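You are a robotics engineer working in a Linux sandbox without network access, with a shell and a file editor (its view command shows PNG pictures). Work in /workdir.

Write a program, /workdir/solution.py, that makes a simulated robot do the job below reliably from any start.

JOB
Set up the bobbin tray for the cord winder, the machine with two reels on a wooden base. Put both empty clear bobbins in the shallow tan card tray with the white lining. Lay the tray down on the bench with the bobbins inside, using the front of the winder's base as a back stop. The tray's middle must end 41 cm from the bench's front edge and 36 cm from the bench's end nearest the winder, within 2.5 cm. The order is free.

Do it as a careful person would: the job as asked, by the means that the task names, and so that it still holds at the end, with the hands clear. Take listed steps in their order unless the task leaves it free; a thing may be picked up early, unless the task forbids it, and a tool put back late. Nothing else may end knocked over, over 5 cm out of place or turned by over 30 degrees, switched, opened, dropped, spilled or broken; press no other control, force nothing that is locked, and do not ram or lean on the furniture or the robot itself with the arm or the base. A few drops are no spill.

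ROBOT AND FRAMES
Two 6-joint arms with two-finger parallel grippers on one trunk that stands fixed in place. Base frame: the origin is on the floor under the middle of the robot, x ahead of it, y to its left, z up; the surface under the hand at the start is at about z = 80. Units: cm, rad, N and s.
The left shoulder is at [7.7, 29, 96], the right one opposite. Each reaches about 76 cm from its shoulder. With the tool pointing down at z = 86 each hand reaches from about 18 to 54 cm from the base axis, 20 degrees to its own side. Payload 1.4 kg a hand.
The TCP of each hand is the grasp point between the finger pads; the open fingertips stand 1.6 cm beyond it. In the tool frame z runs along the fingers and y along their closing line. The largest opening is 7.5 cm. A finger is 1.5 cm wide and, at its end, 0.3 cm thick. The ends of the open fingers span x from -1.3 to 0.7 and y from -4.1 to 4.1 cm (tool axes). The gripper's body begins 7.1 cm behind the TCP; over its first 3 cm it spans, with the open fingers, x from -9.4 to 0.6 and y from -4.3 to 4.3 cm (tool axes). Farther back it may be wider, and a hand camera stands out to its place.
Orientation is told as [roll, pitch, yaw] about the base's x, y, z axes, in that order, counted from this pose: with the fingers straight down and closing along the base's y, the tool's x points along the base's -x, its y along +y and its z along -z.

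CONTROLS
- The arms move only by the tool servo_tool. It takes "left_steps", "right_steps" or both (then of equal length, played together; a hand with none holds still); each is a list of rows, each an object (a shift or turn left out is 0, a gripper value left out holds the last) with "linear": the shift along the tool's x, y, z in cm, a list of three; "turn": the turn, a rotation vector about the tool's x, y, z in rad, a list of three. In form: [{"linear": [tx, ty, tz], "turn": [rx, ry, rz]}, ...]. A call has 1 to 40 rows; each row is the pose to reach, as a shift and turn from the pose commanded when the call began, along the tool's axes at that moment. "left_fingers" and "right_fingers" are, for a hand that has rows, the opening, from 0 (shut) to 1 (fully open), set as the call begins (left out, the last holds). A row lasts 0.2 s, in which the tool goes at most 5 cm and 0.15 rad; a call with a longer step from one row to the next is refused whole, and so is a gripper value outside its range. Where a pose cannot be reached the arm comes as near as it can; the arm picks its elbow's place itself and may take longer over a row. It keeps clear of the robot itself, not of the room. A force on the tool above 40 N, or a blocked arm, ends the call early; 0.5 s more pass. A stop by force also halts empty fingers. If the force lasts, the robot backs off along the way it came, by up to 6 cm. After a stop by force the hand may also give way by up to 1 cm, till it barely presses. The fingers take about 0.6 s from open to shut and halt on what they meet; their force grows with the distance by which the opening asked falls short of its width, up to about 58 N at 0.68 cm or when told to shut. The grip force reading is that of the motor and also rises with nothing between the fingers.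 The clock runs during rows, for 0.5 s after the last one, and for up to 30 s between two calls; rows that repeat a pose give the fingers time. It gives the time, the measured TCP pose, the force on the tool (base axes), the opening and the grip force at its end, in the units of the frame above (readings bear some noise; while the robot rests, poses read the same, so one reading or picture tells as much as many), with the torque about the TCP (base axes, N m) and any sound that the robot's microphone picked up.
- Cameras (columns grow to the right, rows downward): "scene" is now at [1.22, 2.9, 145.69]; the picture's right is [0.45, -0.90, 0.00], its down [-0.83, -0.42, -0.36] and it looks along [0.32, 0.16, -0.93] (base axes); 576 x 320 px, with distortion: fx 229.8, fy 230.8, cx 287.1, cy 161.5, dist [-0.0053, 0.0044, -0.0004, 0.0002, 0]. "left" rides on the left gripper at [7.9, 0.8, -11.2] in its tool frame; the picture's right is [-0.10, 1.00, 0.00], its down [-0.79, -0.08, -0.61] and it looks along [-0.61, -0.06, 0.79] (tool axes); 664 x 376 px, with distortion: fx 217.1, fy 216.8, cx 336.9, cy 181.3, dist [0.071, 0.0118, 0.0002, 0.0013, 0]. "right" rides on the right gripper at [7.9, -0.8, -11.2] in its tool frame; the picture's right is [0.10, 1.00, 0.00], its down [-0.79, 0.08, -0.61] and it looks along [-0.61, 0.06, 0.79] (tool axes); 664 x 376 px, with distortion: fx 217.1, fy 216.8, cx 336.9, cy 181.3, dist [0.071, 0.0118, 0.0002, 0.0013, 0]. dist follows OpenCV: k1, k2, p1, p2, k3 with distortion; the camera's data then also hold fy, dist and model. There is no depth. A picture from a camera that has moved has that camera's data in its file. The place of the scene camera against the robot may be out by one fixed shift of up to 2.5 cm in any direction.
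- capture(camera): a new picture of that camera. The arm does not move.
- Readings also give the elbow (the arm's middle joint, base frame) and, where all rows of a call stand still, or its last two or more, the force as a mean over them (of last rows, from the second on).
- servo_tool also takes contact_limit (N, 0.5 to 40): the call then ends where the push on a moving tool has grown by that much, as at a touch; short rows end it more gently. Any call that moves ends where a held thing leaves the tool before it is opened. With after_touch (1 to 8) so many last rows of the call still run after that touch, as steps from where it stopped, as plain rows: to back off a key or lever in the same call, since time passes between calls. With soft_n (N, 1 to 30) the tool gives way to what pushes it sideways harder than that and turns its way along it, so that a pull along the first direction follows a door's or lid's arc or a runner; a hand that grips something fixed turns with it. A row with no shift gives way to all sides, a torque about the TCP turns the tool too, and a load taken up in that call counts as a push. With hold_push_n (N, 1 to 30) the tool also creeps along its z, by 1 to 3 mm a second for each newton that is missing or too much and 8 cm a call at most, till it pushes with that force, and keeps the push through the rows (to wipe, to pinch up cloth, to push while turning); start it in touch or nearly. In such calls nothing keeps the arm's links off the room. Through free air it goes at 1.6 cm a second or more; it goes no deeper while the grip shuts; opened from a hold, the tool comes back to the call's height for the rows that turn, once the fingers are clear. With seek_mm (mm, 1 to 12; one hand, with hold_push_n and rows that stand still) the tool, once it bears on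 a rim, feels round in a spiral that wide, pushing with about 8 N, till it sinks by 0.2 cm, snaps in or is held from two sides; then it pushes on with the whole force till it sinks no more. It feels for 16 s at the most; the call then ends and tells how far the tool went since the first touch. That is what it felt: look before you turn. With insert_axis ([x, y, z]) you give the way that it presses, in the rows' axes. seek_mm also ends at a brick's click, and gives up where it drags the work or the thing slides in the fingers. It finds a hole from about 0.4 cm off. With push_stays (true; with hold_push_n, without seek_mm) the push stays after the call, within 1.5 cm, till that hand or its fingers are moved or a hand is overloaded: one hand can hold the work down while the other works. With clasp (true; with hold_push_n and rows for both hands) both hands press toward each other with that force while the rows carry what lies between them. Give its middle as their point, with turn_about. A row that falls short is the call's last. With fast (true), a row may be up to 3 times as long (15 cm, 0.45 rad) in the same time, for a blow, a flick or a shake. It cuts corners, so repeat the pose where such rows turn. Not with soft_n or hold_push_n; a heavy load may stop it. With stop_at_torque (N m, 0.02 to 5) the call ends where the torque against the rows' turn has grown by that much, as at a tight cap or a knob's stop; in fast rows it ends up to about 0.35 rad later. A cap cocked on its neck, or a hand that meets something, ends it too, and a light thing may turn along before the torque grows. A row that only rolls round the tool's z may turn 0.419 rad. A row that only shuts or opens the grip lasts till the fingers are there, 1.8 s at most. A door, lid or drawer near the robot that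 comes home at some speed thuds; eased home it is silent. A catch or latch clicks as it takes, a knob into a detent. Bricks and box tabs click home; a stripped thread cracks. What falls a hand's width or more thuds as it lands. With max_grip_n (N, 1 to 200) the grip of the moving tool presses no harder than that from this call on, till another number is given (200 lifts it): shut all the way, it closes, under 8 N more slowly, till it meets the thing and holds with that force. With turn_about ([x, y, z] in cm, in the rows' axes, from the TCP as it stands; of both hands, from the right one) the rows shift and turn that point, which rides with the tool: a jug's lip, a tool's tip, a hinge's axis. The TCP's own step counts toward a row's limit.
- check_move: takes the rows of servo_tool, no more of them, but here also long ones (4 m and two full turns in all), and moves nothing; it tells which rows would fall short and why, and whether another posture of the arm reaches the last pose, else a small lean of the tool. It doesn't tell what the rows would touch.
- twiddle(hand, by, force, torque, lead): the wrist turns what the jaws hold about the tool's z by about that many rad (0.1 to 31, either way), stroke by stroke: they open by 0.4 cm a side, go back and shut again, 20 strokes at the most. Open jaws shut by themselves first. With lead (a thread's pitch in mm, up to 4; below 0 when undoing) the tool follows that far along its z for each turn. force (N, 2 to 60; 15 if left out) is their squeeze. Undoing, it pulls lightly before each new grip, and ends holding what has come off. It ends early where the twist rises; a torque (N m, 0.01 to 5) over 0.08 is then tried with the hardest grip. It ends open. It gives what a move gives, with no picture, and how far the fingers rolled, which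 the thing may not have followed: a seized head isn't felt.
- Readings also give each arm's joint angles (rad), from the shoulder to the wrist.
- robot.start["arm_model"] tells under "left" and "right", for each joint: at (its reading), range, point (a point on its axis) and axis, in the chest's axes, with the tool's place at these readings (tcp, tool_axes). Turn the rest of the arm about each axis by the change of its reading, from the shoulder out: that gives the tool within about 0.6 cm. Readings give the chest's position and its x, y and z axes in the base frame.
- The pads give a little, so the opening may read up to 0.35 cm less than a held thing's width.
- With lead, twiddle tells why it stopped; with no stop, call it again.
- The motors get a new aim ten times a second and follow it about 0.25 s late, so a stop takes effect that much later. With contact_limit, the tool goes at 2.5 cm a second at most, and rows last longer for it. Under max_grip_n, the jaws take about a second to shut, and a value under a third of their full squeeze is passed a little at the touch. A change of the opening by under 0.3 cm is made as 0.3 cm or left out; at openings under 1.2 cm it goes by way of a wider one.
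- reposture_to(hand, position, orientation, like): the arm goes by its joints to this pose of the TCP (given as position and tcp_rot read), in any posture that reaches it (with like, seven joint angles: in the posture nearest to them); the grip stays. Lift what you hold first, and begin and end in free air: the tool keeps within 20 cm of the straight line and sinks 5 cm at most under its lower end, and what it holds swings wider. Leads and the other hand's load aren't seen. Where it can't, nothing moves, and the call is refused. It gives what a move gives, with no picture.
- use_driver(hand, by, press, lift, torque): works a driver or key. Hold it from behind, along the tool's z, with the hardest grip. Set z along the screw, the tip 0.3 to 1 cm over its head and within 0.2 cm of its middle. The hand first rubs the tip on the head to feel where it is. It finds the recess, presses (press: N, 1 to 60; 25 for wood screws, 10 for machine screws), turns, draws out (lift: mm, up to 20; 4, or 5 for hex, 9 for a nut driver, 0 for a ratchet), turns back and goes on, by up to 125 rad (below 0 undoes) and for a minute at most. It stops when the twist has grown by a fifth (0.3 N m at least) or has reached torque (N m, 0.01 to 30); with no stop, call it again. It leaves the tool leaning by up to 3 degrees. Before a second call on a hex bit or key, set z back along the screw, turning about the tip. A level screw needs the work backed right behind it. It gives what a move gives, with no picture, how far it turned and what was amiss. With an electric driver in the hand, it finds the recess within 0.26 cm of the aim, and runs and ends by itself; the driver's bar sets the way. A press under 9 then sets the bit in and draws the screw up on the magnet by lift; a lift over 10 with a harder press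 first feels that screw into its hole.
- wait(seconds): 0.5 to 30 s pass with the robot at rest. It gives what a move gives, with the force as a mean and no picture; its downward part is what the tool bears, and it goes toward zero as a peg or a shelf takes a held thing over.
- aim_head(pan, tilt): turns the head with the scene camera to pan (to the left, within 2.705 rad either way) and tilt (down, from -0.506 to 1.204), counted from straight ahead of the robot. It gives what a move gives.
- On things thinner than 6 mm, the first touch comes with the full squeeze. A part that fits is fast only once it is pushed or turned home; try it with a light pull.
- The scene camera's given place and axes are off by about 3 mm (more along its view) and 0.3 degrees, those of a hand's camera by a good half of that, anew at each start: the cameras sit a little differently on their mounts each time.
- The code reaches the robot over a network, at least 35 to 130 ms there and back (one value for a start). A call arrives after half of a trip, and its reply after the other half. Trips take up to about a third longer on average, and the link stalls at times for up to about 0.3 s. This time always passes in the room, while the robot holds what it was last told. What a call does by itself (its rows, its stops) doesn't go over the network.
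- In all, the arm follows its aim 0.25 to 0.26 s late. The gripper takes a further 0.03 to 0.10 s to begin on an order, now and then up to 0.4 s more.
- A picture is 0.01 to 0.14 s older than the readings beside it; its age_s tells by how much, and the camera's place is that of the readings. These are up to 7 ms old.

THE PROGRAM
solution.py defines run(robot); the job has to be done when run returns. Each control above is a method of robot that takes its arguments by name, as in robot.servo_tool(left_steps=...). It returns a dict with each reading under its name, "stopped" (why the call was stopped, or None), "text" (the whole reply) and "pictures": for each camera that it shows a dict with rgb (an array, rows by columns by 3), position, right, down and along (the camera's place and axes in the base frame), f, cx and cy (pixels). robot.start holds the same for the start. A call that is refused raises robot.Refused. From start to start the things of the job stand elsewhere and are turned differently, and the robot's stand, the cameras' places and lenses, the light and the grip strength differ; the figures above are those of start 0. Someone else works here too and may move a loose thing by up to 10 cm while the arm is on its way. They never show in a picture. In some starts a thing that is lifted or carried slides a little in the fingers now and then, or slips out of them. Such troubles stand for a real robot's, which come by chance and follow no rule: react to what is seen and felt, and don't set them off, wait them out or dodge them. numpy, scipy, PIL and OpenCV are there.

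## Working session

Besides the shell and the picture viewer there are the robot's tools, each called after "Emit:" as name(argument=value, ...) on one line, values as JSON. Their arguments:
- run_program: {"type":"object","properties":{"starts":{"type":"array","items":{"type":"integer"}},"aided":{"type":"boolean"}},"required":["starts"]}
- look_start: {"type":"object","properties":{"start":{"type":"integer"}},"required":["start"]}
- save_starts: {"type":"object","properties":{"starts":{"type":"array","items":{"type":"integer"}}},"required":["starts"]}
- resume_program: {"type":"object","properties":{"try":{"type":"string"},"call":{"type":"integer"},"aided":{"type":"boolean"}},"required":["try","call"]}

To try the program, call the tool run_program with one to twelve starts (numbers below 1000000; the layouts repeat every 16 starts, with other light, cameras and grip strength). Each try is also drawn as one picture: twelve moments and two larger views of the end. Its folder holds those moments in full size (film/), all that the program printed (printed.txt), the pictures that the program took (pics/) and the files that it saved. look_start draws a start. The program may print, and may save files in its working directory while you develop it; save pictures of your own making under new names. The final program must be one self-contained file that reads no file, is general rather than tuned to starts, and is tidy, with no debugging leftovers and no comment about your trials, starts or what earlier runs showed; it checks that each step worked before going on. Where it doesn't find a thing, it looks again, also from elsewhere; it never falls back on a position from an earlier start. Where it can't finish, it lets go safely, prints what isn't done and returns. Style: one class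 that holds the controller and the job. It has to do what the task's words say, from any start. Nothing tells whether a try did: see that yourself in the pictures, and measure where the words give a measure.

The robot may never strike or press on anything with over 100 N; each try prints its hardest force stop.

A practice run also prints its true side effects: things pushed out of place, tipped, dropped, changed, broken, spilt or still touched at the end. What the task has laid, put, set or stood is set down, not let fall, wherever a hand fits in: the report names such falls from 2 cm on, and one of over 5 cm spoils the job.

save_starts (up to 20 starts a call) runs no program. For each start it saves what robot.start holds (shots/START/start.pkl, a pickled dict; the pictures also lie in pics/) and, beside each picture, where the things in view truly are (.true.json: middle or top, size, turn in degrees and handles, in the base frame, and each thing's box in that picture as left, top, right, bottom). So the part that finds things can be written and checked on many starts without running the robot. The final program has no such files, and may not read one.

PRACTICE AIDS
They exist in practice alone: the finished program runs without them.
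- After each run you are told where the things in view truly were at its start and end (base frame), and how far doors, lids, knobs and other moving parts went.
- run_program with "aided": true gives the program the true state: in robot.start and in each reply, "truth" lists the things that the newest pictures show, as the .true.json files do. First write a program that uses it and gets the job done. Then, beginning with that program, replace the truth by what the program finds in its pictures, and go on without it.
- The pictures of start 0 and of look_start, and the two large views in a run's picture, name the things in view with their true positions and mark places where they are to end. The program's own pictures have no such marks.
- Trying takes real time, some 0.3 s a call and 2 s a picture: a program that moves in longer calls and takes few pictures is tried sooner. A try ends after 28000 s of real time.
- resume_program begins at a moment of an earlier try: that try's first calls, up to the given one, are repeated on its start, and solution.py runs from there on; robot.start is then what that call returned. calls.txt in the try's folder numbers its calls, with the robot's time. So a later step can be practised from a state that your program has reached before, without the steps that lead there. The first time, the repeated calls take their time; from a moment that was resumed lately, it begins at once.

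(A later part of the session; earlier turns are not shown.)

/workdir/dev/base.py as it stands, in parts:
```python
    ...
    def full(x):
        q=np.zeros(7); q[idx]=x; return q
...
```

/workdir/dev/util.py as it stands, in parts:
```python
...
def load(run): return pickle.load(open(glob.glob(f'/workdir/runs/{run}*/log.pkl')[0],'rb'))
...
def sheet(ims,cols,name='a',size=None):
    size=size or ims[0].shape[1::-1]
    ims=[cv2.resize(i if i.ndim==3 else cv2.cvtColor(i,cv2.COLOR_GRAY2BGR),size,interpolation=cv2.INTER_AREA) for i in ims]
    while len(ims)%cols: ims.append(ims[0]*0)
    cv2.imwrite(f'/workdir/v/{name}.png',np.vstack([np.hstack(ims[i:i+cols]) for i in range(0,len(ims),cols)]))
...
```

```bash
cd /workdir/dev; cat > see0.py <<'EOF'
import numpy as np, cv2
from types import SimpleNamespace
from scipy.spatial.transform import Rotation as Rot
from scipy.optimize import least_squares
from scipy.special import expit
BENCH_Z=80.
DOWN=np.diag([-1.,1,-1])
TRAY=np.array([5.25,8.65,3.75]); WALL=0.25
SQUARE=np.array([[-1,-1],[1,-1],[1,1],[-1,1.]])
FINGER=np.array([[x,y,z] for z,xs,t in ((1.8,(-1.0,1.1),0.5),(-6.6,(-6.6,1.1),2.9)) for x in xs for y in(-0.1,t)])
def project(v,P):
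    c=(np.asarray(P,float).reshape(-1,3)-v.origin)@v.axes
    c[:,2]=np.maximum(c[:,2],0.4*np.hypot(c[:,0],c[:,1]))
    x,y=c[:,0]/c[:,2],c[:,1]/c[:,2]; k1,k2,p1,p2,k3=v.dist; r2=x*x+y*y
    g=1+r2*(k1+r2*(k2+r2*k3))
    return np.c_[(x*g+2*p1*x*y+p2*(r2+2*x*x))*v.K[0,0]+v.K[0,2],(y*g+p1*(r2+2*y*y)+2*p2*x*y)*v.K[1,1]+v.K[1,2]]
def make_view(p,tool=None,gap=0):
    u,_,vt=np.linalg.svd(np.array([p['right'],p['down'],p['along']]).T)
    v=SimpleNamespace(axes=u@vt,origin=np.array(p['position'],float),dist=np.array(p['dist'],float),K=np.array([[p['f'],0,p['cx']],[0,p['fy'],p['cy']],[0,0,1]]),rgb=p['rgb'])
    h,w=p['rgb'].shape[:2]
    g=np.dstack(np.meshgrid(np.arange(w),np.arange(h))).reshape(-1,1,2).astype(np.float32)
    n=cv2.undistortPointsIter(g,v.K,v.dist,None,None,(3,20,1e-4)).reshape(h,w,2)
    r=np.dstack([n,np.ones((h,w))])@v.axes.T; v.rays=r/np.linalg.norm(r,axis=2,keepdims=True)
    l=np.log(p['rgb'].astype(np.float32)+4)
    v.blue=l[...,2]-l[...,:2].mean(2); v.red=l[...,0]-l[...,1]; v.light=l.mean(2)
    m=np.ones((h,w),np.uint8); v.pivot=v.origin
    if tool is not None:
        R,t=tool; v.pivot=t
        for s in(-1,1):
            P=(FINGER+[0,gap/2,0])*[1,s,1]
            cv2.fillConvexPoly(m,cv2.convexHull(project(v,P@R.T+t).astype(np.int32)),0)
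        m[250:]=0
    v.free=m>0
    s=(BENCH_Z-v.origin[2])/np.minimum(v.rays[...,2],-1e-3); v.ground=v.origin+v.rays*s[...,None]
    on=v.free&(np.abs(v.ground[...,0]-50)<22)&(np.abs(v.ground[...,1]+5)<35)
    for name in('blue','red'):
        a=cv2.blur(getattr(v,name),(5,5))[on]
        c=np.median(a)
        for k in (0.1,0.06,0.04): c=np.median(a[np.abs(a-c)<k])
        setattr(v,name,getattr(v,name)-c)
    return v
def inward(o,quad):
    a=quad-o; n=np.cross(a,np.roll(a,-1,0)); n/=np.linalg.norm(n,axis=1,keepdims=True)
    return n*np.sign(n@a.mean(0))[:,None]
def level(half,z): return np.c_[SQUARE*half,np.full(4,z)]
BOX=np.vstack([level(TRAY[:2],0),level(TRAY[:2],TRAY[2])])
EDGES=np.array([(i+k,(i+1)%4+k) for i in range(4) for k in(0,4)]+[(i,i+4) for i in range(4)])
def tray_depths(v,pose,rays):
    R,t=pose; o=(v.origin-t)@R
    inner=np.vstack([inward(o,level(TRAY[:2]-WALL,z)) for z in(WALL,TRAY[2])])
    a=BOX-o; n=np.cross(a[EDGES[:,0]],a[EDGES[:,1]]); n/=np.linalg.norm(n,axis=1,keepdims=True)
    n*=np.sign(n@a.mean(0))[:,None]; outer=n[(n@a.T).min(1)>-1e-6]
    f=v.K[0,0]
    return f*(rays@(R@outer.T)).min(-1),f*(rays@(R@inner.T)).min(-1)
def soften(v,img,s):
    w=v.free.astype(np.float32)
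    return cv2.GaussianBlur(img*w,(0,0),s)/np.maximum(cv2.GaussianBlur(w,(0,0),s),1e-3)
def fit_tray(v,pose,sig,scales=(6,3,1.2)):
    R0,t0=pose; sig=np.array(sig)
    def at(x):
        d=x[:6]*sig
        return Rot.from_rotvec(d[3:]).as_matrix()@R0,t0+d[:3]
    x=np.r_[np.zeros(6),0.27,-0.13,0]
    for s in scales:
        a,b=tray_depths(v,at(x),v.rays)
        near=v.free&(a>-3*s-2)&(np.minimum(np.abs(a),np.abs(b))<3*s+2)
        idx=np.flatnonzero(near); idx=idx[::max(1,len(idx)//3000)]
        rays=v.rays.reshape(-1,3)[idx]; seen=soften(v,v.blue,s).ravel()[idx]; soft=0.6*np.hypot(s,1)
        def res(x):
            a,b=tray_depths(v,at(x),rays); a,b=expit(a/soft),expit(b/soft)
            e=(seen-x[8]-x[6]*b-x[7]*(a-b))/0.04
            return np.r_[np.sign(e)*np.sqrt(np.log1p(e*e)),x[:6],(x[6:]-[0.27,-0.13,0])/0.01]
        r=least_squares(res,x,diff_step=None,max_nfev=25,x_scale=np.r_[np.ones(6),.05,.05,.05],ftol=1e-4); x=r.x
    return at(x),x[6:],np.mean(r.fun[:-9]**2)
def tool_of(r,h): return Rot.from_euler('xyz',r[h+'_tcp_rot']).as_matrix()@DOWN,np.array(r[h+'_position'])
def view_of(e):
    c=e[0].split(':')[0]; r=e[1]
    return make_view(r['pictures'][c],None if c=='scene' else tool_of(r,c),r.get(c+'_finger_gap',0))
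EOF
cat > t1.py <<'EOF'
from util import *
from see0 import *
import sys,time
np.set_printoptions(precision=2,suppress=True,linewidth=170)
for run in sys.argv[1:]:
    L=load(run); print(run)
    for e in L[1:]:
        if e[0].split(':')[1] not in('first','high','hover','over','down','left','traylook','trayhigh','trayhover','trayat','after','end') or e[0]=='scene:over': continue
        T=[t for t in e[1]['truth'] if 'tray' in t['name'] and 'centre' in t]
        if not T or T[0]['tilt']>0: continue
        v=view_of(e); t0=time.time()
        R=Rot.from_euler('z',T[0]['yaw']+90,degrees=True).as_matrix(); t=np.r_[T[0]['centre'][:2],80]
        sc=e[0].startswith('scene')
        (Rs,ts),amp,c=fit_tray(v,(R,t),[2,2,2,.003,.003,.05] if sc else [1.5,1.5,1.5,.06,.06,.06])
        E=R@Rs.T; d=(ts-t) if sc else E@(v.pivot-ts)+t-v.pivot
        h=e[0].split(':')[0]
        if not sc: Rt=tool_of(e[1],h)[0]
        print(f'{e[0]:15s}',v.pivot.round(0),'d',d,'rot',Rot.from_matrix(E).as_rotvec(degrees=True).round(1),'' if sc else ('tool',(Rt.T@Rot.from_matrix(E).as_rotvec(degrees=True)).round(1)),amp,round(c,2))
EOF
python3 t1.py 003 004_start1 | sed 's/array//g'
```

```text
003
scene:first     [  4.   0. 147.] d [ 1.84 -0.05  1.39] rot [-0.1  0.5 -0.3]  [ 0.2  -0.14 -0.01] 0.18
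left:high       [50. 14. 98.] d [-0.03  0.35  0.25] rot [ 2.1  0.7 -0.2] ('tool', ([-1.6,  1.4,  0.7])) [ 0.22 -0.07 -0.01] 0.17
left:hover      [51. 13. 90.] d [-0.22  0.68  0.79] rot [ 2.7 -0.7 -0.3] ('tool', ([-2.6,  0.3,  1. ])) [ 0.22 -0.07 -0.01] 0.25
left:over       [41.  0. 89.] d [ 0.68  0.53 -0.45] rot [ 2.2  1.8 -0.7] ('tool', ([-1.6,  2.1,  1.1])) [ 0.21 -0.14  0.01] 0.41
left:down       [41. -0. 84.] d [ 0.55  0.58 -0.35] rot [ 2.1  1.7 -0.6] ('tool', ([-1.5,  2.1,  1. ])) [ 0.21 -0.14  0.01] 0.4
left:left       [41.  0. 91.] d [ 0.69  0.5  -0.48] rot [ 2.2  1.7 -0.7] ('tool', ([-1.6,  2.1,  1.2])) [ 0.21 -0.13  0.01] 0.32
right:high      [ 47. -20.  98.] d [ 0.04 -0.04 -0.22] rot [-4.6  0.3  3.1] ('tool', ([ 3.4,  1.4, -4.2])) [ 0.22 -0.17  0.01] 0.5
right:hover     [ 48. -20.  89.] d [ 0.03 -0.08  0.11] rot [-5.   0.5  3.6] ('tool', ([ 3.6,  1.6, -4.7])) [ 0.23 -0.16 -0.  ] 0.51
right:over      [41. -6. 90.] d [ 0.03 -0.18  0.09] rot [-5.6 -0.8  3.2] ('tool', ([ 4.6, -0.1, -4.6])) [ 0.21 -0.15  0.01] 0.45
right:down      [41. -6. 84.] d [-0.1  -0.32  0.07] rot [-5.4 -0.7  3.3] ('tool', ([ 4.4, -0. , -4.7])) [ 0.22 -0.16  0.01] 0.41
right:left      [40. -6. 91.] d [ 0.03 -0.14  0.03] rot [-5.6 -0.7  3.3] ('tool', ([ 4.7, -0. , -4.6])) [ 0.21 -0.16  0.01] 0.34
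left:trayhigh   [38.  6. 97.] d [0.72 0.67 0.02] rot [ 2.7  1.8 -0.7] ('tool', ([-1.6,  1.8,  2.3])) [ 0.22 -0.09 -0.01] 0.5
left:trayhover  [39.  6. 88.] d [ 0.44  0.75 -0.14] rot [2.5 1.6 0.1] ('tool', ([-2. ,  1.6,  1.6])) [ 0.21 -0.14  0.01] 0.4
left:trayat     [39.  6. 83.] d [ 0.42  0.94 -0.34] rot [ 1.8  1.5 -0.5] ('tool', ([-1.1,  1.5,  1.6])) [ 0.27 -0.13 -0.01] 0.7
left:after      [60.  3. 88.] d [ 0.13  0.72 -0.44] rot [2.3 2.5 0.3] ('tool', ([-1.9,  2.5,  1.2])) [ 0.22 -0.12 -0.01] 0.48
scene:end       [  4.   0. 147.] d [0.69 0.05 2.62] rot [-0.   0.7 -0.9]  [ 0.24 -0.13 -0.03] 0.98
004_start1
scene:first     [  4.   0. 147.] d [-1.31  0.38  1.33] rot [-0.1  0.3 -0. ]  [ 0.21 -0.16  0.01] 0.27
left:high       [44.  9. 98.] d [-0.16 -0.41  0.5 ] rot [-1.2 -2.9  2.3] ('tool', ([-1. , -3.1, -2.1])) [ 0.23 -0.15 -0.  ] 0.17
left:hover      [45.  8. 89.] d [ 0.13 -0.27 -0.35] rot [-3.1 -2.8  2.2] ('tool', ([ 0.7, -4. , -2.5])) [ 0.23 -0.14  0.01] 0.31
left:over       [37.  3. 89.] d [-0.07 -0.25 -0.  ] rot [-3.8 -2.1  1.5] ('tool', ([ 2.7, -3. , -2.3])) [ 0.23 -0.16  0.  ] 0.51
left:down       [37.  3. 84.] d [-0.25 -0.44  0.14] rot [-3.1 -2.   1.6] ('tool', ([ 2. , -2.7, -2.2])) [ 0.23 -0.16  0.  ] 0.51
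left:left       [37.  3. 91.] d [-0.14 -0.23 -0.06] rot [-3.7 -2.1  1.6] ('tool', ([ 2.6, -3. , -2.3])) [ 0.22 -0.17  0.  ] 0.4
right:high      [ 45. -18.  98.] d [-0.27 -0.8   0.73] rot [-1.   3.  -2.7] ('tool', ([0.8, 3.2, 2.5])) [ 0.23 -0.16  0.01] 0.25
right:hover     [ 46. -17.  89.] d [-0.01 -0.85 -0.1 ] rot [-0.2  4.1 -2.4] ('tool', ([-0.3,  4. ,  2.5])) [ 0.23 -0.16  0.01] 0.3
right:over      [37. -3. 89.] d [-0.02 -0.94  0.06] rot [-2.2  3.  -2.7] ('tool', ([2.4, 3.3, 2.2])) [ 0.23 -0.19  0.  ] 0.61
right:down      [37. -3. 84.] d [ 0.01 -1.2  -0.17] rot [-1.3  2.6 -2.5] ('tool', ([1.6, 2.7, 2.2])) [ 0.23 -0.17  0.01] 0.6
right:left      [37. -3. 91.] d [-0.04 -0.85 -0.05] rot [-2.4  3.4 -2.7] ('tool', ([2.5, 3.7, 2.1])) [ 0.23 -0.19  0.  ] 0.55
left:traylook   [33.  3. 94.] d [-0.14 -0.39  0.18] rot [-3.3 -1.6  1.6] ('tool', ([ 2.8, -1.6, -2.3])) [ 0.22 -0.16 -0.  ] 0.52
left:trayhigh   [29.  8. 92.] d [-0.79 -0.58  0.9 ] rot [-3.5 -1.   1.9] ('tool', ([ 1.2, -1. , -3.8])) [ 0.23 -0.21  0.01] 0.64
left:trayhover  [35.  9. 88.] d [-0.58 -0.46  0.72] rot [-3.6 -1.7  1.1] ('tool', ([ 1.8, -1.7, -3.4])) [ 0.23 -0.2   0.01] 0.76Traceback (most recent call last):
  File "/workdir/dev/t1.py", line 14, in <module>
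    (Rs,ts),amp,c=fit_tray(v,(R,t),[2,2,2,.003,.003,.05] if sc else [1.5,1.5,1.5,.06,.06,.06])
                  ~~~~~~~~^^^^^^^^^^^^^^^^^^^^^^^^^^^^^^^^^^^^^^^^^^^^^^^^^^^^^^^^^^^^^^^^^^^^
  File "/workdir/dev/see0.py", line 73, in fit_tray
    r=least_squares(res,x,diff_step=None,max_nfev=25,x_scale=np.r_[np.ones(6),.05,.05,.05],ftol=1e-4); x=r.x
    return func(*args, **kwargs)
    result = trf(vector_fun.fun, vector_fun.jac, x0, f0, J0, lb, ub, ftol, xtol,
                 gtol, max_nfev, x_scale, loss_function, tr_solver,
                 tr_options.copy(), verbose, callback=callback_wrapped)
    return trf_no_bounds(
        fun, jac, x0, f0, J0, ftol, xtol, gtol, max_nfev, x_scale,
        loss_function, tr_solver, tr_options, verbose, callback=callback)
    f_new = fun(x_new)
    self._update_fun()
    ~~~~~~~~~~~~~~~~^^
    self.f = self.fun_wrapped(xp_copy(self.x))
             ~~~~~~~~~~~~~~~~^^^^^^^^^^^^^^^^^
    return np.atleast_1d(self.fun(x))
                         ~~~~~~~~^^^
    return self.f(x, *self.args, **self.kwargs)
           ~~~~~~^^^^^^^^^^^^^^^^^^^^^^^^^^^^^^
  File "/workdir/dev/see0.py", line 70, in res
    a,b=tray_depths(v,at(x),rays); a,b=expit(a/soft),expit(b/soft)
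        ~~~~~~~~~~~^^^^^^^^^^^^^^
  File "/workdir/dev/see0.py", line 54, in tray_depths
    return f*(rays@(R@outer.T)).min(-1),f*(rays@(R@inner.T)).min(-1)
             ~~~~~~~~~~~~~~~~~~~~~~^^^^
    return umr_minimum(a, axis, None, out, keepdims, initial, where)
ValueError: zero-size array to reduction operation minimum which has no identity
```

```bash
cd /workdir/dev; python3 -c "
from util import *
from see0 import *
ims=[]
for run,tag in [('003','scene:first'),('003','scene:filled'),('004_start6','scene:filled'),('004_start9','scene:end'),('004_start1','scene:end'),('004_start6','left:traylook'),('004_start8','left:traylook')]:
    e=[e for e in load(run) if e[0]==tag][0]; v=view_of(e)
    T=[t for t in e[1]['truth'] if 'tray' in t['name'] and 'centre' in t][0]
    u=project(v,T['centre'])[0].astype(int); w,h=(70,30) if 'scene' in tag else (126,54)
    sl=np.s_[max(0,u[1]-h):u[1]+h,u[0]-w:u[0]+w]
    hp=v.light-cv2.GaussianBlur(v.light,(0,0),3)
    for a in [v.rgb[sl][...,::-1],np.clip((v.blue[sl]+0.2)/0.55*255,0,255).astype(np.uint8),np.clip((hp[sl]+0.15)/0.3*255,0,255).astype(np.uint8)]:
        ims.append(cv2.resize(a,(560,240),interpolation=cv2.INTER_CUBIC))
sheet(ims,3)
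"
```

```text
(no output)
```

View /workdir/v/a.png

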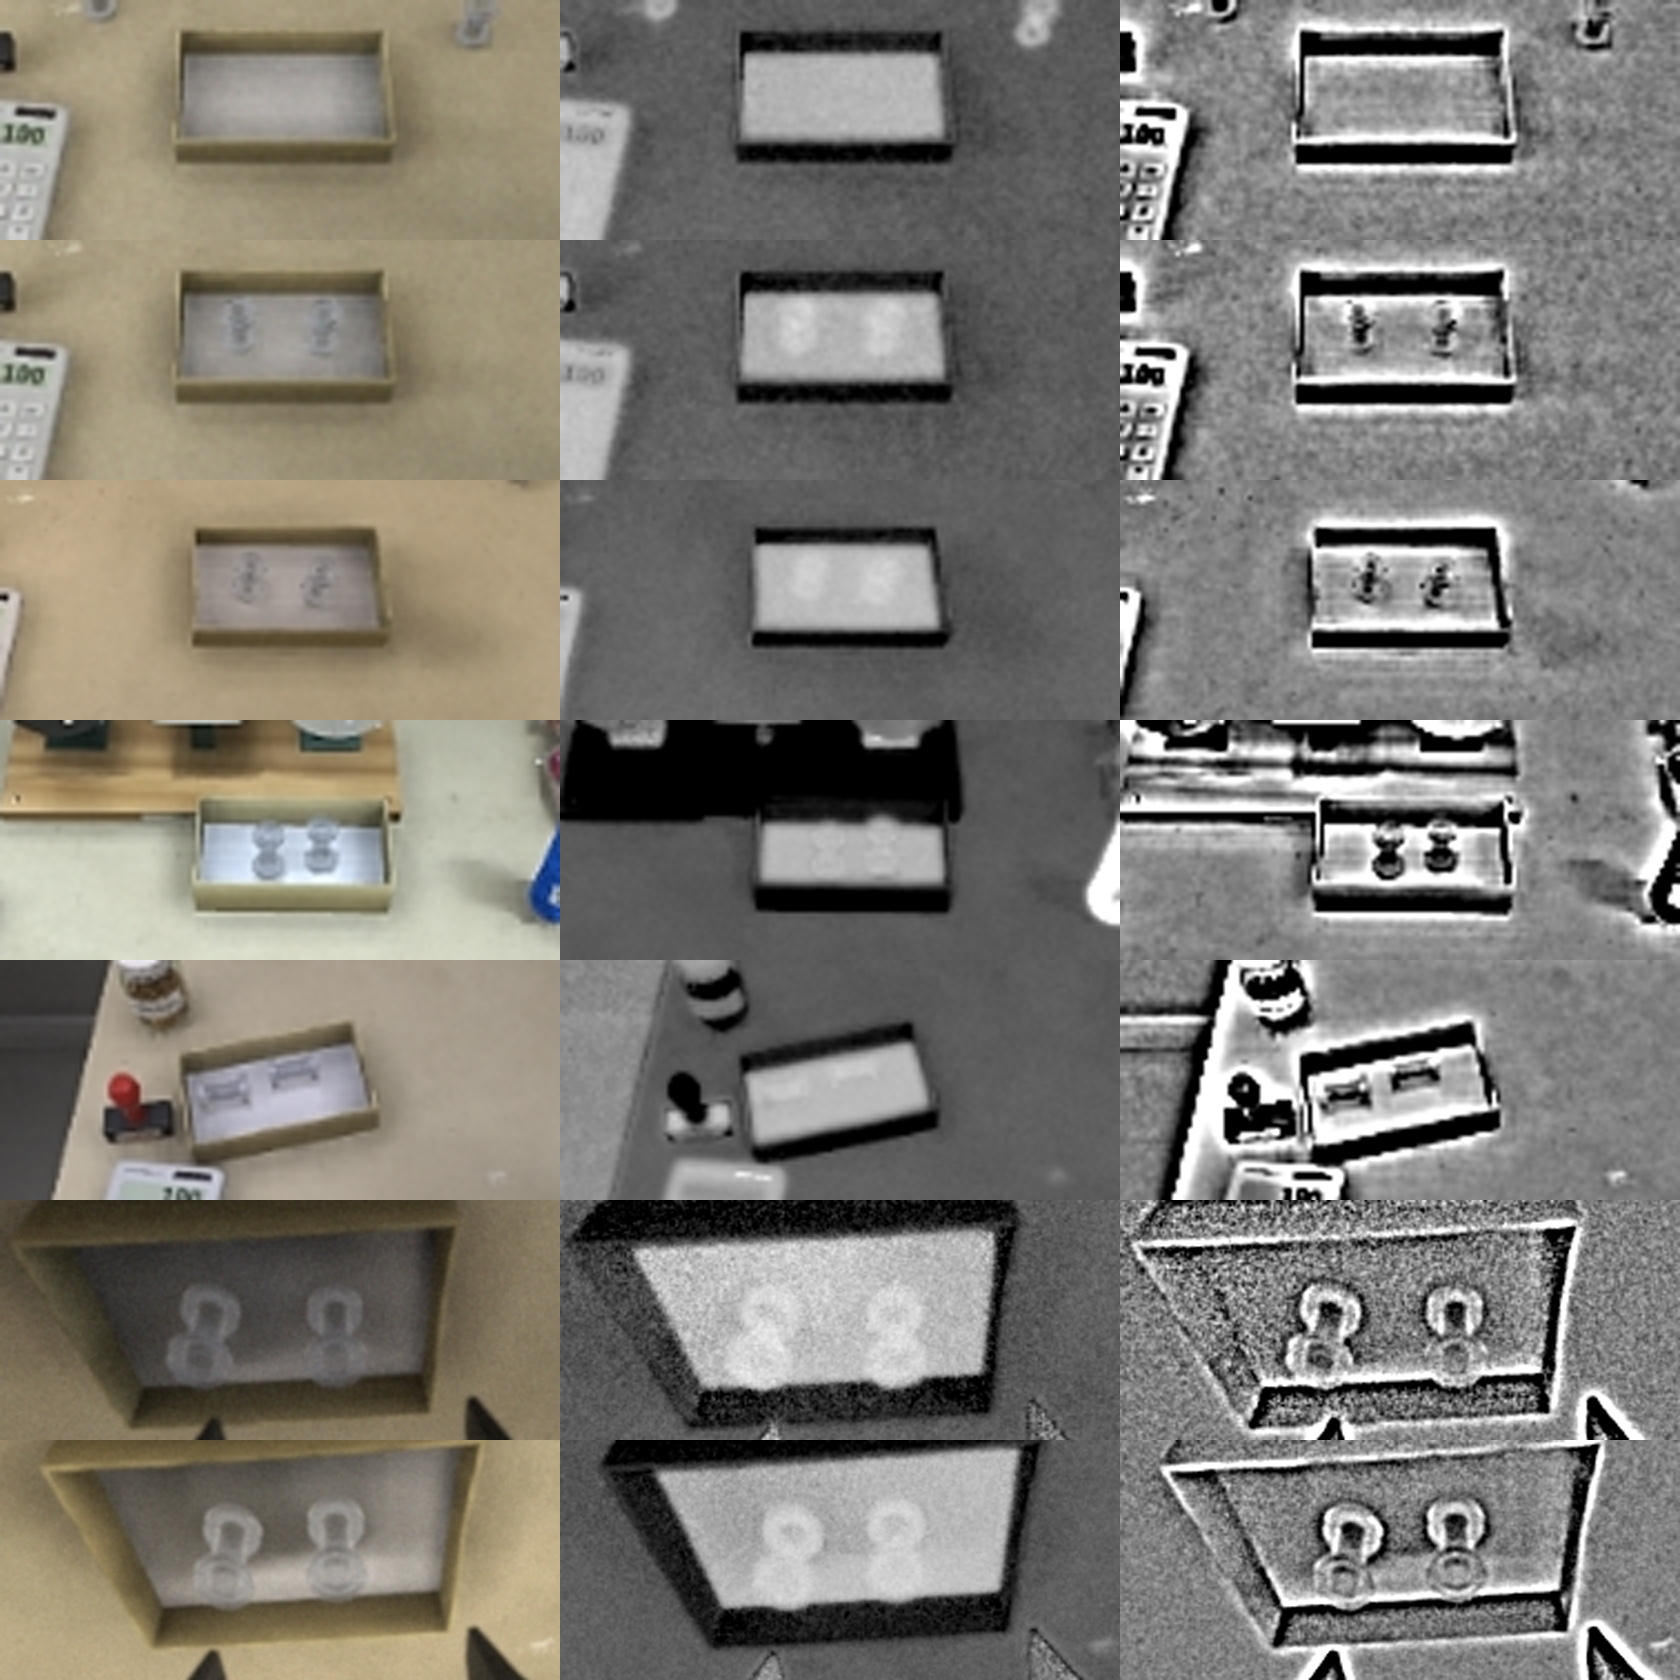

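```bash
cd /workdir/dev; cat > see.py <<'EOF'
"""Puts both empty bobbins into the card tray and lays the tray against the winder's base.

Things are found by fitting their rendered shapes to the blue-yellow tint of a picture, which
shading does not change. All places are kept in the scene camera's frame; a look at the tray tells
each hand how its readings differ from that frame. Units: cm, N, and degrees unless said otherwise.
"""
from types import SimpleNamespace

import cv2
import numpy as np
from scipy.ndimage import map_coordinates, maximum_filter
from scipy.spatial.transform import Rotation
from scipy.special import expit

# The job and its things.
BENCH_Z = 80.0
FROM_FRONT, FROM_END, TOLERANCE = 41.0, 36.0, 2.5
TRAY_HALF, TRAY_HEIGHT, CARD = np.array([5.25, 8.65]), 3.75, 0.25
BOBBIN_LENGTH, FLANGE_RADIUS, FLANGE_THICKNESS, CORE_RADIUS = 4.4, 1.45, 0.5, 0.75

# Blue tint of each surface over that of the bench, and how far a pixel may differ from it.
LINING_TINT, INNER_WALL_TINT, OUTER_WALL_TINT = 0.22, -0.17, -0.13
FLANGE_TINT, CORE_SHARE, TINT_NOISE = 0.22, 0.35, 0.04

# The robot. A finger's corners are in tool axes, with y counted from its pad.
SIDE = {"left": 1, "right": -1}
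POINTING_DOWN = np.diag([-1.0, 1.0, -1.0])
FULL_GAP = 7.5
FINGER = np.array([[x, y, z] for z, xs, thickness in ((1.7, (-1.0, 1.0), 0.4),
                                                       (-6.6, (-6.5, 1.0), 2.8))
                   for x in xs for y in (0.0, thickness)])
GRIPPER_TOP_ROW = 250

UP = np.array([0.0, 0.0, 1.0])
CELL = 0.4
PLAN_X, PLAN_Y = np.arange(8.0, 95.0, CELL), np.arange(-65.0, 65.0, CELL)
PLAN = np.dstack(np.meshgrid(PLAN_X, PLAN_Y, indexing="ij"))


# ---------------------------------------------------------------------------------- geometry

def frame(place=(0, 0, 0), axes=np.eye(3)):
    matrix = np.eye(4)
    matrix[:3, :3], matrix[:3, 3] = axes, place
    return matrix


def turn(axes, *angles):
    return Rotation.from_euler(axes, np.squeeze(angles), degrees=True).as_matrix()


def pointing(pitch, yaw):
    """Tool axes with the fingers raised forward from straight down, then turned to the left."""
    return turn("yz", -pitch, yaw) @ POINTING_DOWN


def place_of(pose):
    return pose[:3, 3]


def yaw_of(pose):
    return np.degrees(np.arctan2(-pose[0, 1], pose[1, 1]))


def shifted(pose, by):
    return frame(by) @ pose


def carry_over(pose, points):
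    return np.asarray(points) @ pose[:3, :3].T + pose[:3, 3]


def wrapped(angle, period=360):
    return (angle + period / 2) % period - period / 2


def rectangle(half, z):
    return np.c_[np.array([[-1, -1], [1, -1], [1, 1], [-1, 1]]) * half, np.full(4, z)]


def finger_corners(gap, side):
    return (FINGER + [0, gap / 2, 0]) * [1, side, 1]


# ---------------------------------------------------------------------------------- pictures

def make_view(picture, correction, tool=None, gap=0.0):
    """A picture with each pixel's ray, its tints over the bench's, and the gripper masked out."""
    u, _, vt = np.linalg.svd(np.array([picture[key] for key in ("right", "down", "along")]).T)
    view = SimpleNamespace(
        camera=correction @ frame(picture["position"], u @ vt), focal=picture["f"],
        dist=np.array(picture["dist"], float),
        lens=np.array([[picture["f"], 0, picture["cx"]], [0, picture["fy"], picture["cy"]],
                       [0, 0, 1]]))
    height, width = picture["rgb"].shape[:2]
    pixels = np.dstack(np.meshgrid(np.arange(width), np.arange(height))).astype(np.float32)
    flat = cv2.undistortPointsIter(pixels.reshape(-1, 1, 2), view.lens, view.dist, None, None,
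                                   (cv2.TERM_CRITERIA_COUNT, 15, 0)).reshape(height, width, 2)
    rays = np.dstack([flat, np.ones((height, width))]) @ view.camera[:3, :3].T
    view.rays = rays / np.linalg.norm(rays, axis=2, keepdims=True)

    clear = np.ones((height, width), np.uint8)
    if tool is not None:
        clear[GRIPPER_TOP_ROW:] = 0
        for side in (1, -1):
            outline = project(view, carry_over(tool, finger_corners(gap, side)))
            cv2.fillConvexPoly(clear, cv2.convexHull(outline.astype(np.int32)), 0)
    view.clear = cv2.erode(clear, np.ones((7, 7), np.uint8)) > 0

    logs = np.log(picture["rgb"].astype(np.float32) + 4)
    ground = ground_of(view, BENCH_Z)
    ahead = view.clear & (np.abs(ground[..., :2] - [48, -5]) < [20, 35]).all(axis=2)
    sample = ahead if ahead.sum() > 500 else view.clear
    view.blue = over_commonest(logs[..., 2] - logs[..., :2].mean(axis=2), sample)
    view.red = over_commonest(logs[..., 0] - logs[..., 1], sample)
    view.light = logs.mean(axis=2) - np.median(logs.mean(axis=2)[sample])
    blue, red, light = (cv2.GaussianBlur(a, (0, 0), 1.2) for a in (view.blue, view.red, view.light))
    view.bare = view.clear & (np.abs(blue) < 0.07) & (np.abs(red) < 0.07) & (light > -1.0)
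    view.usable = view.clear & (np.abs(red + 0.3 * blue) < 0.1) & (np.abs(blue) < 0.45)
    return view


def over_commonest(image, where):
    values = cv2.blur(image, (5, 5))[where]
    counts, edges = np.histogram(values, np.arange(-1.5, 1.5, 0.02))
    peak = edges[np.convolve(counts, np.ones(3), "same").argmax()] + 0.01
    return image - np.float32(np.median(values[np.abs(values - peak) < 0.05]))


def project(view, points):
    """Pixels of points; those far to the side of the camera or behind it fall outside."""
    local = carry_over(np.linalg.inv(view.camera), points)
    depth = np.maximum(local[..., 2], 0.4 * np.linalg.norm(local[..., :2], axis=-1) + 1e-6)
    x, y = local[..., 0] / depth, local[..., 1] / depth
    k1, k2, p1, p2, k3 = view.dist
    r2 = x * x + y * y
    gain = 1 + r2 * (k1 + r2 * (k2 + r2 * k3))
    bent = np.stack([x * gain + 2 * p1 * x * y + p2 * (r2 + 2 * x * x),
                     y * gain + 2 * p2 * x * y + p1 * (r2 + 2 * y * y)], axis=-1)
    return bent * np.diag(view.lens)[:2] + view.lens[:2, 2]


def ground_of(view, z):
    """Where each pixel's ray meets the level z."""
    origin = place_of(view.camera)
    return origin + view.rays * ((z - origin[2]) / np.minimum(view.rays[..., 2:], -1e-3))


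def read_at(view, image, points, outside=0.0):
    pixels = project(view, points)
    return map_coordinates(image.astype(np.float32), [pixels[..., 1], pixels[..., 0]], order=1,
                           cval=outside)


def from_above(view, image, z):
    """The image as it would lie on the level z, on the grid PLAN."""
    return read_at(view, image, np.dstack([PLAN, np.full(PLAN.shape[:2], z)]))


def blur_within(image, mask, sigma):
    weight = mask.astype(np.float32)
    return (cv2.GaussianBlur(image.astype(np.float32) * weight, (0, 0), sigma)
            / np.maximum(cv2.GaussianBlur(weight, (0, 0), sigma), 1e-3))


def peaks_of(image, above, apart):
    """Row and column of each local maximum over a level, the highest first."""
    found = np.argwhere((image == maximum_filter(image, apart)) & (image > above))
    return found[np.argsort(-image[tuple(found.T)])]


def fit(model, seen, values, prior, spread, step, rounds):
    """Robust Gauss-Newton fit of model(values) to the seen tints, held to a prior by spread."""
    for _ in range(rounds):
        drawn = model(values)
        error = seen - drawn
        slopes = np.array([(model(values + d) - drawn) / d.sum() for d in np.diag(step)])
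        weighted = slopes / (TINT_NOISE ** 2 + error ** 2) * min(1.0, 150 / len(seen))
        change = np.linalg.solve(weighted @ slopes.T + np.diag(spread ** -2.0),
                                 weighted @ error + (prior - values) / spread ** 2)
        values = values + change
        if (np.abs(change) < 0.3 * step).all():
            break
    return values


# ---------------------------------------------------------------------------------- the tray

def tray_depths(view, tray, rays):
    """How many pixels each ray lies inside the tray's outline, its mouth and its seen lining."""
    def depth_in_hull(corners, pairs):
        sights = carry_over(tray, corners) - place_of(view.camera)
        normals = np.cross(sights[pairs[0]], sights[pairs[1]])
        normals /= np.linalg.norm(normals, axis=1, keepdims=True) + 1e-12
        normals *= np.sign(normals @ sights.mean(axis=0))[:, None]
        bounding = normals[(normals @ sights.T).min(axis=1) > -1e-6]
        return view.focal * np.minimum.reduce([rays @ n for n in bounding] or [rays[..., 0] - 9])

    box = np.vstack([rectangle(TRAY_HALF, 0), rectangle(TRAY_HALF, TRAY_HEIGHT)])
    mouth = depth_in_hull(rectangle(TRAY_HALF - CARD, TRAY_HEIGHT), np.triu_indices(4, 1))
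    floor = depth_in_hull(rectangle(TRAY_HALF - CARD, CARD), np.triu_indices(4, 1))
    return depth_in_hull(box, np.triu_indices(8, 1)), mouth, np.minimum(mouth, floor)


def tray_tint(view, tray, rays, blur, tints):
    outline, mouth, lining = (expit(d / (0.6 * blur)) for d in tray_depths(view, tray, rays))
    return tints @ np.array([lining, mouth - lining, outline - mouth]).reshape(3, -1)


def fit_tray(view, guess, rise, tilt):
    """The tray near a guess, free to rise and to tilt by about so much; None if out of sight."""
    def pose(values):
        return frame(place_of(guess) + values[:3], turn("xyz", *values[3:6]) @ guess[:3, :3])

    values = prior = np.r_[np.zeros(6), LINING_TINT, INNER_WALL_TINT, OUTER_WALL_TINT]
    spread = np.array([5, 5, rise, tilt, tilt, 20, 0.03, 0.03, 0.03])
    step = np.array([0.03, 0.03, 0.03, 0.15, 0.15, 0.15, 0.01, 0.01, 0.01])
    scale = view.focal / np.linalg.norm(place_of(guess) - place_of(view.camera))
    for blur in np.maximum(np.array([0.9, 0.5, 0.25, 0.1]) * scale, 0.7):
        depths = np.array(tray_depths(view, pose(values), view.rays))
        band = np.flatnonzero(view.usable & (np.abs(depths).min(axis=0) < 2.5 * blur + 1.5)
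                              & (depths[0] > -2.5 * blur - 1.5))
        if len(band) < 150:
            return None
        band = band[::1 + len(band) // 2500]
        rays = view.rays.reshape(-1, 3)[band]
        seen = blur_within(view.blue, view.usable, blur).ravel()[band]

        def model(v):
            return tray_tint(view, pose(v), rays, np.hypot(blur, 0.9), v[6:])
        values = fit(model, seen, values, prior, spread, step, 10)
    match = 1 - np.abs(seen - model(values)).sum() / np.abs(seen - np.median(seen)).sum()
    return SimpleNamespace(pose=pose(values), tints=values[6:], match=match)


def tray_guesses(view):
    """A pose for each white patch of about the lining's size with card around it."""
    middle = BENCH_Z + TRAY_HEIGHT / 2
    tint = from_above(view, blur_within(view.blue, view.usable, 0.8) * view.usable, middle)
    count, labels = cv2.connectedComponents((tint > LINING_TINT / 2).astype(np.uint8))
    for label in range(1, count):
        patch = labels == label
        if not 25 < patch.sum() * CELL ** 2 < 200:
            continue
        around = (cv2.dilate(patch.astype(np.uint8), np.ones((9, 9), np.uint8)) > 0) & ~patch
        if (tint[around] < OUTER_WALL_TINT / 2).mean() > 0.12:
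            centre, sides, angle = cv2.minAreaRect(PLAN[patch].astype(np.float32))
            yaw = wrapped(angle + (90 if sides[0] > sides[1] else 0), 180)
            yield frame([*centre, BENCH_Z], turn("z", yaw))


def find_tray(view, rise, tilt, expected=None):
    best = None if expected is None else fit_tray(view, expected, rise, tilt)
    if best is None or best.match < 0.7:
        fits = [best] + [fit_tray(view, guess, rise, tilt) for guess in tray_guesses(view)]
        best = max(filter(None, fits), key=lambda found: found.match, default=None)
    return best if best is not None and best.match > 0.55 else None


# ---------------------------------------------------------------------------------- the bobbins

def bobbin_pose(place, yaw, lying):
    """The bobbin's own frame, with z along its axis; a lying one's axis is y turned by yaw."""
    return frame(place, turn("xz", 90 * lying, yaw))


def draw_bobbin(view, pose, corner, shape, blur):
    """How much of each pixel of a window the bobbin covers; the clear core counts for less."""
    fine = int(np.clip(160 // max(shape), 2, 6))
    angles = np.linspace(0, 2 * np.pi, 20, endpoint=False)
    ends = np.array([1, 1, -1, -1]) * BOBBIN_LENGTH / 2 - np.array([0, 1, -1, 0]) * FLANGE_THICKNESS
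    circles = np.array([[np.c_[r * np.cos(angles), r * np.sin(angles), np.full(20, z)]
                         for z in ends] for r in (FLANGE_RADIUS, CORE_RADIUS)])
    rims, bores = ((project(view, carry_over(pose, circles)) - corner + 0.5) * fine - 0.5) * 16

    def filled(points):
        image = np.zeros(np.array(shape) * fine, np.uint8)
        hull = cv2.convexHull(points.reshape(-1, 2).round().astype(np.int32))
        return cv2.fillConvexPoly(image, hull, 255, cv2.LINE_8, 4)

    cover = filled(bores) & int(255 * CORE_SHARE)
    for a, b in ((0, 1), (2, 3)):
        cover |= filled(rims[[a, b]]) & ~(filled(bores[a]) & filled(bores[b]))
    cover = cv2.resize(cover.astype(np.float32) / 255, shape[::-1], interpolation=cv2.INTER_AREA)
    return cv2.GaussianBlur(cover, (0, 0), blur)


def fit_bobbin(view, backdrop, place, yaw, lying, rise):
    """A standing or lying bobbin near a place, and how much of the tint there it explains."""
    height = FLANGE_RADIUS if lying else BOBBIN_LENGTH / 2
    values = prior = np.array([place[0], place[1], BENCH_Z + height, yaw, FLANGE_TINT])
    scale = view.focal / np.linalg.norm(values[:3] - place_of(view.camera))
    around = project(view, values[:3] + np.vstack([rectangle(3.6, -height), rectangle(3.6, height)]))
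    corner = np.maximum(around.min(axis=0), 0).astype(int)
    window = np.s_[corner[1]:max(0, int(around[:, 1].max())),
                   corner[0]:max(0, int(around[:, 0].max()))]
    usable, behind = view.usable[window], backdrop[window]
    if usable.sum() < 60:
        return None

    def cover(v, blur):
        return draw_bobbin(view, bobbin_pose(v[:3], v[3], lying), corner, usable.shape, blur)

    spread = np.array([3, 3, rise, 60 if lying else 0.01, 0.05])
    step = np.array([0.4 / scale, 0.4 / scale, 0.4 / scale, 3, 0.01])
    for blur in np.maximum(np.array([0.6, 0.25, 0.08]) * scale, 0.6):
        near = usable & (cover(values, blur + 0.2 * scale) > 0.03)
        if near.sum() < 40:
            return None
        seen = blur_within(view.blue[window] - behind, usable, blur)[near]

        def model(v):
            return cover(v, np.hypot(blur, 0.8))[near] * (v[4] - 0.5 * behind[near])
        values = fit(model, seen, values, prior, spread, step, 8)
    covered = cover(values, 0.6)
    if covered[usable].sum() < 0.6 * covered.sum() or not 0.12 < values[4] < 0.36:
        return None
    match = 1 - ((seen - model(values)) ** 2).sum() / (seen ** 2).sum()
    return SimpleNamespace(place=values[:3], yaw=values[3], lying=lying, match=match, tint=values[4])


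def tray_backdrop(view, tray):
    if tray is None:
        return np.zeros_like(view.blue)
    return tray_tint(view, tray.pose, view.rays, 1.0, tray.tints).reshape(view.blue.shape)


def find_bobbins(view, tray, rise, near=None, within=np.inf):
    """The bobbins on the bench, the likeliest first."""
    backdrop = tray_backdrop(view, tray)
    extra = np.maximum(view.blue - backdrop, 0) * view.usable * (backdrop < LINING_TINT / 2)
    layers = sum(from_above(view, extra, BENCH_Z + z) for z in (0.3, 2.0, 4.0)) / 3
    other = from_above(view, view.usable & ~view.bare & (np.abs(backdrop) < 0.01), BENCH_Z + 2)
    found = []
    for cell in peaks_of(cv2.GaussianBlur(layers, (0, 0), 1.1 / CELL), 0.045, 7):
        place = PLAN[tuple(cell)]
        distance = np.linalg.norm(PLAN - place, axis=2)
        if (near is not None and np.linalg.norm(place - near[:2]) > within
                or other[(distance > 4) & (distance < 5.5)].mean() > 0.4):
            continue
        fits = [fit_bobbin(view, backdrop, place, 0, False, rise)]
        if fits[0] is None or fits[0].match < 0.92:
            fits += [fit_bobbin(view, backdrop, place, yaw, True, rise) for yaw in (0, 45, 90, 135)]
        found += sorted(filter(None, fits), key=lambda bobbin: -bobbin.match)[:1]
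    bobbins = []
    for bobbin in sorted(found, key=lambda bobbin: -bobbin.match):
        if bobbin.match > 0.5 and all(np.linalg.norm(bobbin.place - b.place) > 2.5 for b in bobbins):
            bobbins.append(bobbin)
    return bobbins
EOF
cat > tl.py <<'EOF'
from util import load,pic,sheet,lab,big,glob,pickle
from see import *
import sys,time
np.set_printoptions(precision=2,suppress=True,linewidth=170)
def tool_of(r,h): return frame(r[h+'_position'],Rotation.from_euler('xyz',r[h+'_tcp_rot']).as_matrix()@POINTING_DOWN)
def view_of(e,bias=np.eye(4)):
    c=e[0].split(':')[0]; r=e[1]
    if c=='scene': return make_view(r['pictures'][c],bias)
    T=tool_of(r,c); C=frame(place_of(T))@bias@frame(-place_of(T))
    return make_view(r['pictures'][c],C,C@T,r[c+'_finger_gap'])
def true_tray(e):
    T=[t for t in e[1]['truth'] if 'tray' in t['name'] and 'centre' in t]
    if not T or T[0]['tilt']>0: return None
    return frame([*T[0]['centre'][:2],80],turn('z',T[0]['yaw']+90))
def true_bobs(e): return [t for t in e[1]['truth'] if 'bobbin' in t['name']]
RUNS=['003','004_start1','004_start2','004_start5','004_start6','004_start8','004_start9']
EOF
cat > t2.py <<'EOF'
from tl import *
for run in RUNS:
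    L=load(run); print(run); fix=np.eye(4)
    for e in L[1:]:
        if e[0] not in('scene:first','scene:filled','scene:end'): continue
        t0=time.time(); v=view_of(e,fix); T=true_tray(e); first=e[0]=='scene:first'
        tr=find_tray(v,1.5 if first else 0.02,0.2 if first else 0.05)
        if tr is None: print(e[0],'none'); continue
        print(f'{e[0]:13s}',place_of(tr.pose)-place_of(T),round(yaw_of(tr.pose)-yaw_of(T),1),tr.tints,round(tr.match,2),round(time.time()-t0,1),end=' ')
        if first:
            fix=frame(place_of(T)-place_of(tr.pose)); v=view_of(e,fix); tr.pose=fix@tr.pose; t0=time.time()
            B=find_bobbins(v,tr,0.05); print(round(time.time()-t0,1),end='')
            for b in B:
                d=min((b.place-t['centre'] for t in true_bobs(e)),key=np.linalg.norm)
                print('\n     ',d if np.linalg.norm(d)<3 else b.place.round(0),b.lying,round(b.match,2),round(b.tint,2),end='')
        print()
EOF
python3 t2.py
```

```text
003
scene:first   [ 1.87 -0.05  1.26] 0.2 [ 0.2  -0.14 -0.16] 0.76 0.5 2.3
      [ 0.18  0.15 -0.  ] False 0.97 0.2
      [ 0.11  0.1  -0.  ] False 0.97 0.2
      [ 56. -35.  81.] True 0.91 0.17
      [ 83. -34.  81.] True 0.91 0.24
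      [ 60. -41.  81.] True 0.89 0.24
      [ 92. -49.  81.] True 0.85 0.19
      [ 53. -51.  81.] True 0.85 0.28
      [ 43. -53.  81.] True 0.83 0.27
      [66. 27. 81.] True 0.79 0.25
      [45. 23. 81.] True 0.74 0.3
      [ 26. -65.  81.] True 0.73 0.25
      [43. 27. 81.] True 0.66 0.18
      [ 92. -46.  81.] True 0.63 0.15
      [43. 34. 81.] True 0.6 0.18
scene:filled  [0. 0. 0.] 0.2 [ 0.2  -0.14 -0.16] 0.75 0.4 
scene:end none
004_start1
scene:first   [-1.23  0.39  1.05] -0.1 [ 0.22 -0.14 -0.17] 0.72 0.4 2.2
      [ 0.03  0.1  -0.01] False 0.98 0.16
      [ 0.12 -0.01 -0.01] False 0.93 0.16
      [ 81. -44.  81.] True 0.92 0.25
      [ 82. -35.  81.] True 0.9 0.13
      [ 56. -36.  81.] True 0.89 0.14
      [45. 23. 81.] True 0.88 0.23
      [ 44. -54.  81.] True 0.84 0.25
      [ 53. -51.  81.] True 0.82 0.26
      [ 60. -41.  81.] True 0.79 0.19
      [66. 26. 81.] True 0.78 0.21
      [ 34. -55.  81.] True 0.75 0.22
      [ 77. -40.  81.] True 0.72 0.16
      [ 69. -37.  81.] True 0.69 0.17
scene:filled  [-0.   -0.01  0.  ] -0.1 [ 0.22 -0.13 -0.17] 0.74 0.3 
scene:end     [-0.05 -0.07  0.  ] -0.1 [ 0.22 -0.14 -0.18] 0.73 0.3 
004_start2
scene:first   [ 1.   -0.95  0.54] -0.0 [ 0.21 -0.15 -0.22] 0.77 0.2 2.5
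      [ 0.11 -0.11 -0.  ] False 0.97 0.15
      [ 0.18 -0.09 -0.01] False 0.97 0.15
      [100.  18.  81.] True 0.86 0.16
      [ 61. -26.  81.] True 0.86 0.14
      [ 87. -34.  81.] True 0.85 0.23
      [ 82. -61.  81.] True 0.84 0.31
      [51. 33. 81.] True 0.84 0.22
      [ 58. -41.  81.] True 0.81 0.25
      [98. 12. 81.] True 0.8 0.27
      [72. 38. 81.] True 0.77 0.19
      [ 82. -40.  81.] True 0.75 0.29
      [ 65. -32.  81.] True 0.74 0.17
      [ 76. -27.  81.] True 0.57 0.15
scene:filled  [-0.01 -0.01 -0.  ] -0.1 [ 0.21 -0.15 -0.23] 0.76 0.1 
scene:end none
004_start5
scene:first   [ 1.98  0.65 -0.14] 0.1 [ 0.21 -0.13 -0.2 ] 0.72 0.2 1.9
      [ 0.19 -0.13  0.  ] False 0.97 0.14
      [ 0.11  0.09 -0.01] False 0.97 0.14
      [46. 23. 81.] True 0.92 0.23
      [ 82. -44.  81.] True 0.86 0.21
      [ 46. -55.  81.] True 0.81 0.23
      [ 57. -37.  81.] True 0.78 0.13
      [67. 26. 81.] True 0.77 0.22
      [ 53. -51.  81.] True 0.77 0.26
      [ 78. -39.  82.] False 0.76 0.17
      [100. -17.  82.] False 0.64 0.35
scene:filled  [ 0.   -0.01  0.  ] 0.0 [ 0.21 -0.13 -0.2 ] 0.72 0.2 
scene:end none
004_start6
scene:first   [ 1.1  -0.18  1.21] -0.0 [ 0.22 -0.13 -0.18] 0.77 0.4 2.4
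      [0.07 0.12 0.  ] False 0.97 0.17
      [ 0.23 -0.   -0.  ] False 0.96 0.16
      [ 76. -44.  81.] True 0.9 0.27
      [ 77. -35.  81.] True 0.9 0.22
      [ 51. -36.  81.] True 0.89 0.17
      [ 89. -49.  81.] True 0.82 0.14
      [ 70. -53.  82.] False 0.81 0.28
      [61. 26. 81.] True 0.78 0.24
      [ 69. -50.  81.] True 0.76 0.36
      [ 72. -40.  81.] True 0.67 0.21
      [ 61. -40.  81.] True 0.57 0.19
scene:filled  [-0.01  0.01  0.  ] 0.0 [ 0.22 -0.14 -0.18] 0.76 0.5 
scene:end none
004_start8
scene:first   [ 1.11 -1.4   0.09] 0.3 [ 0.23 -0.15 -0.17] 0.7 0.5 3.1
      [ 0.22 -0.01  0.  ] False 0.97 0.17
      [ 0.18  0.04 -0.  ] False 0.94 0.17
      [ 77. -44.  81.] True 0.87 0.24
      [ 50. -35.  82.] False 0.85 0.16
      [ 45. -56.  81.] True 0.82 0.25
      [ 53. -39.  81.] True 0.79 0.19
      [ 49. -51.  81.] True 0.78 0.24
      [60. 26. 82.] False 0.75 0.23
      [ 52. -51.  81.] True 0.68 0.14
      [ 72. -39.  82.] False 0.66 0.19
      [88. 15. 81.] True 0.55 0.15
      [ 88. -45.  81.] True 0.52 0.14
scene:filled  [-0.    0.01  0.  ] 0.3 [ 0.23 -0.15 -0.17] 0.7 0.3 
scene:end none
004_start9
scene:first   [-1.55 -0.75  0.45] -0.3 [ 0.21 -0.14 -0.21] 0.77 0.3 2.7
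      [ 0.02 -0.08 -0.01] False 0.99 0.15
      [ 0.2  -0.03 -0.01] False 0.98 0.15
      [46. 29. 81.] True 0.94 0.23
      [ 81. -39.  81.] True 0.89 0.24
      [ 56. -31.  81.] True 0.85 0.14
      [ 77. -50.  81.] True 0.81 0.22
      [ 44. -57.  81.] True 0.81 0.21
      [ 76. -45.  81.] True 0.81 0.34
      [ 53. -46.  81.] True 0.78 0.24
      [ 58. -34.  81.] True 0.76 0.16
      [ 34. -51.  81.] True 0.74 0.13
      [ 77. -34.  82.] False 0.73 0.15
scene:filled  [ 0.01 -0.03  0.  ] -0.5 [ 0.21 -0.14 -0.2 ] 0.75 0.4 
scene:end     [ 0.13 -0.03  0.  ] 0.0 [ 0.21 -0.16 -0.21] 0.56 0.3 
```

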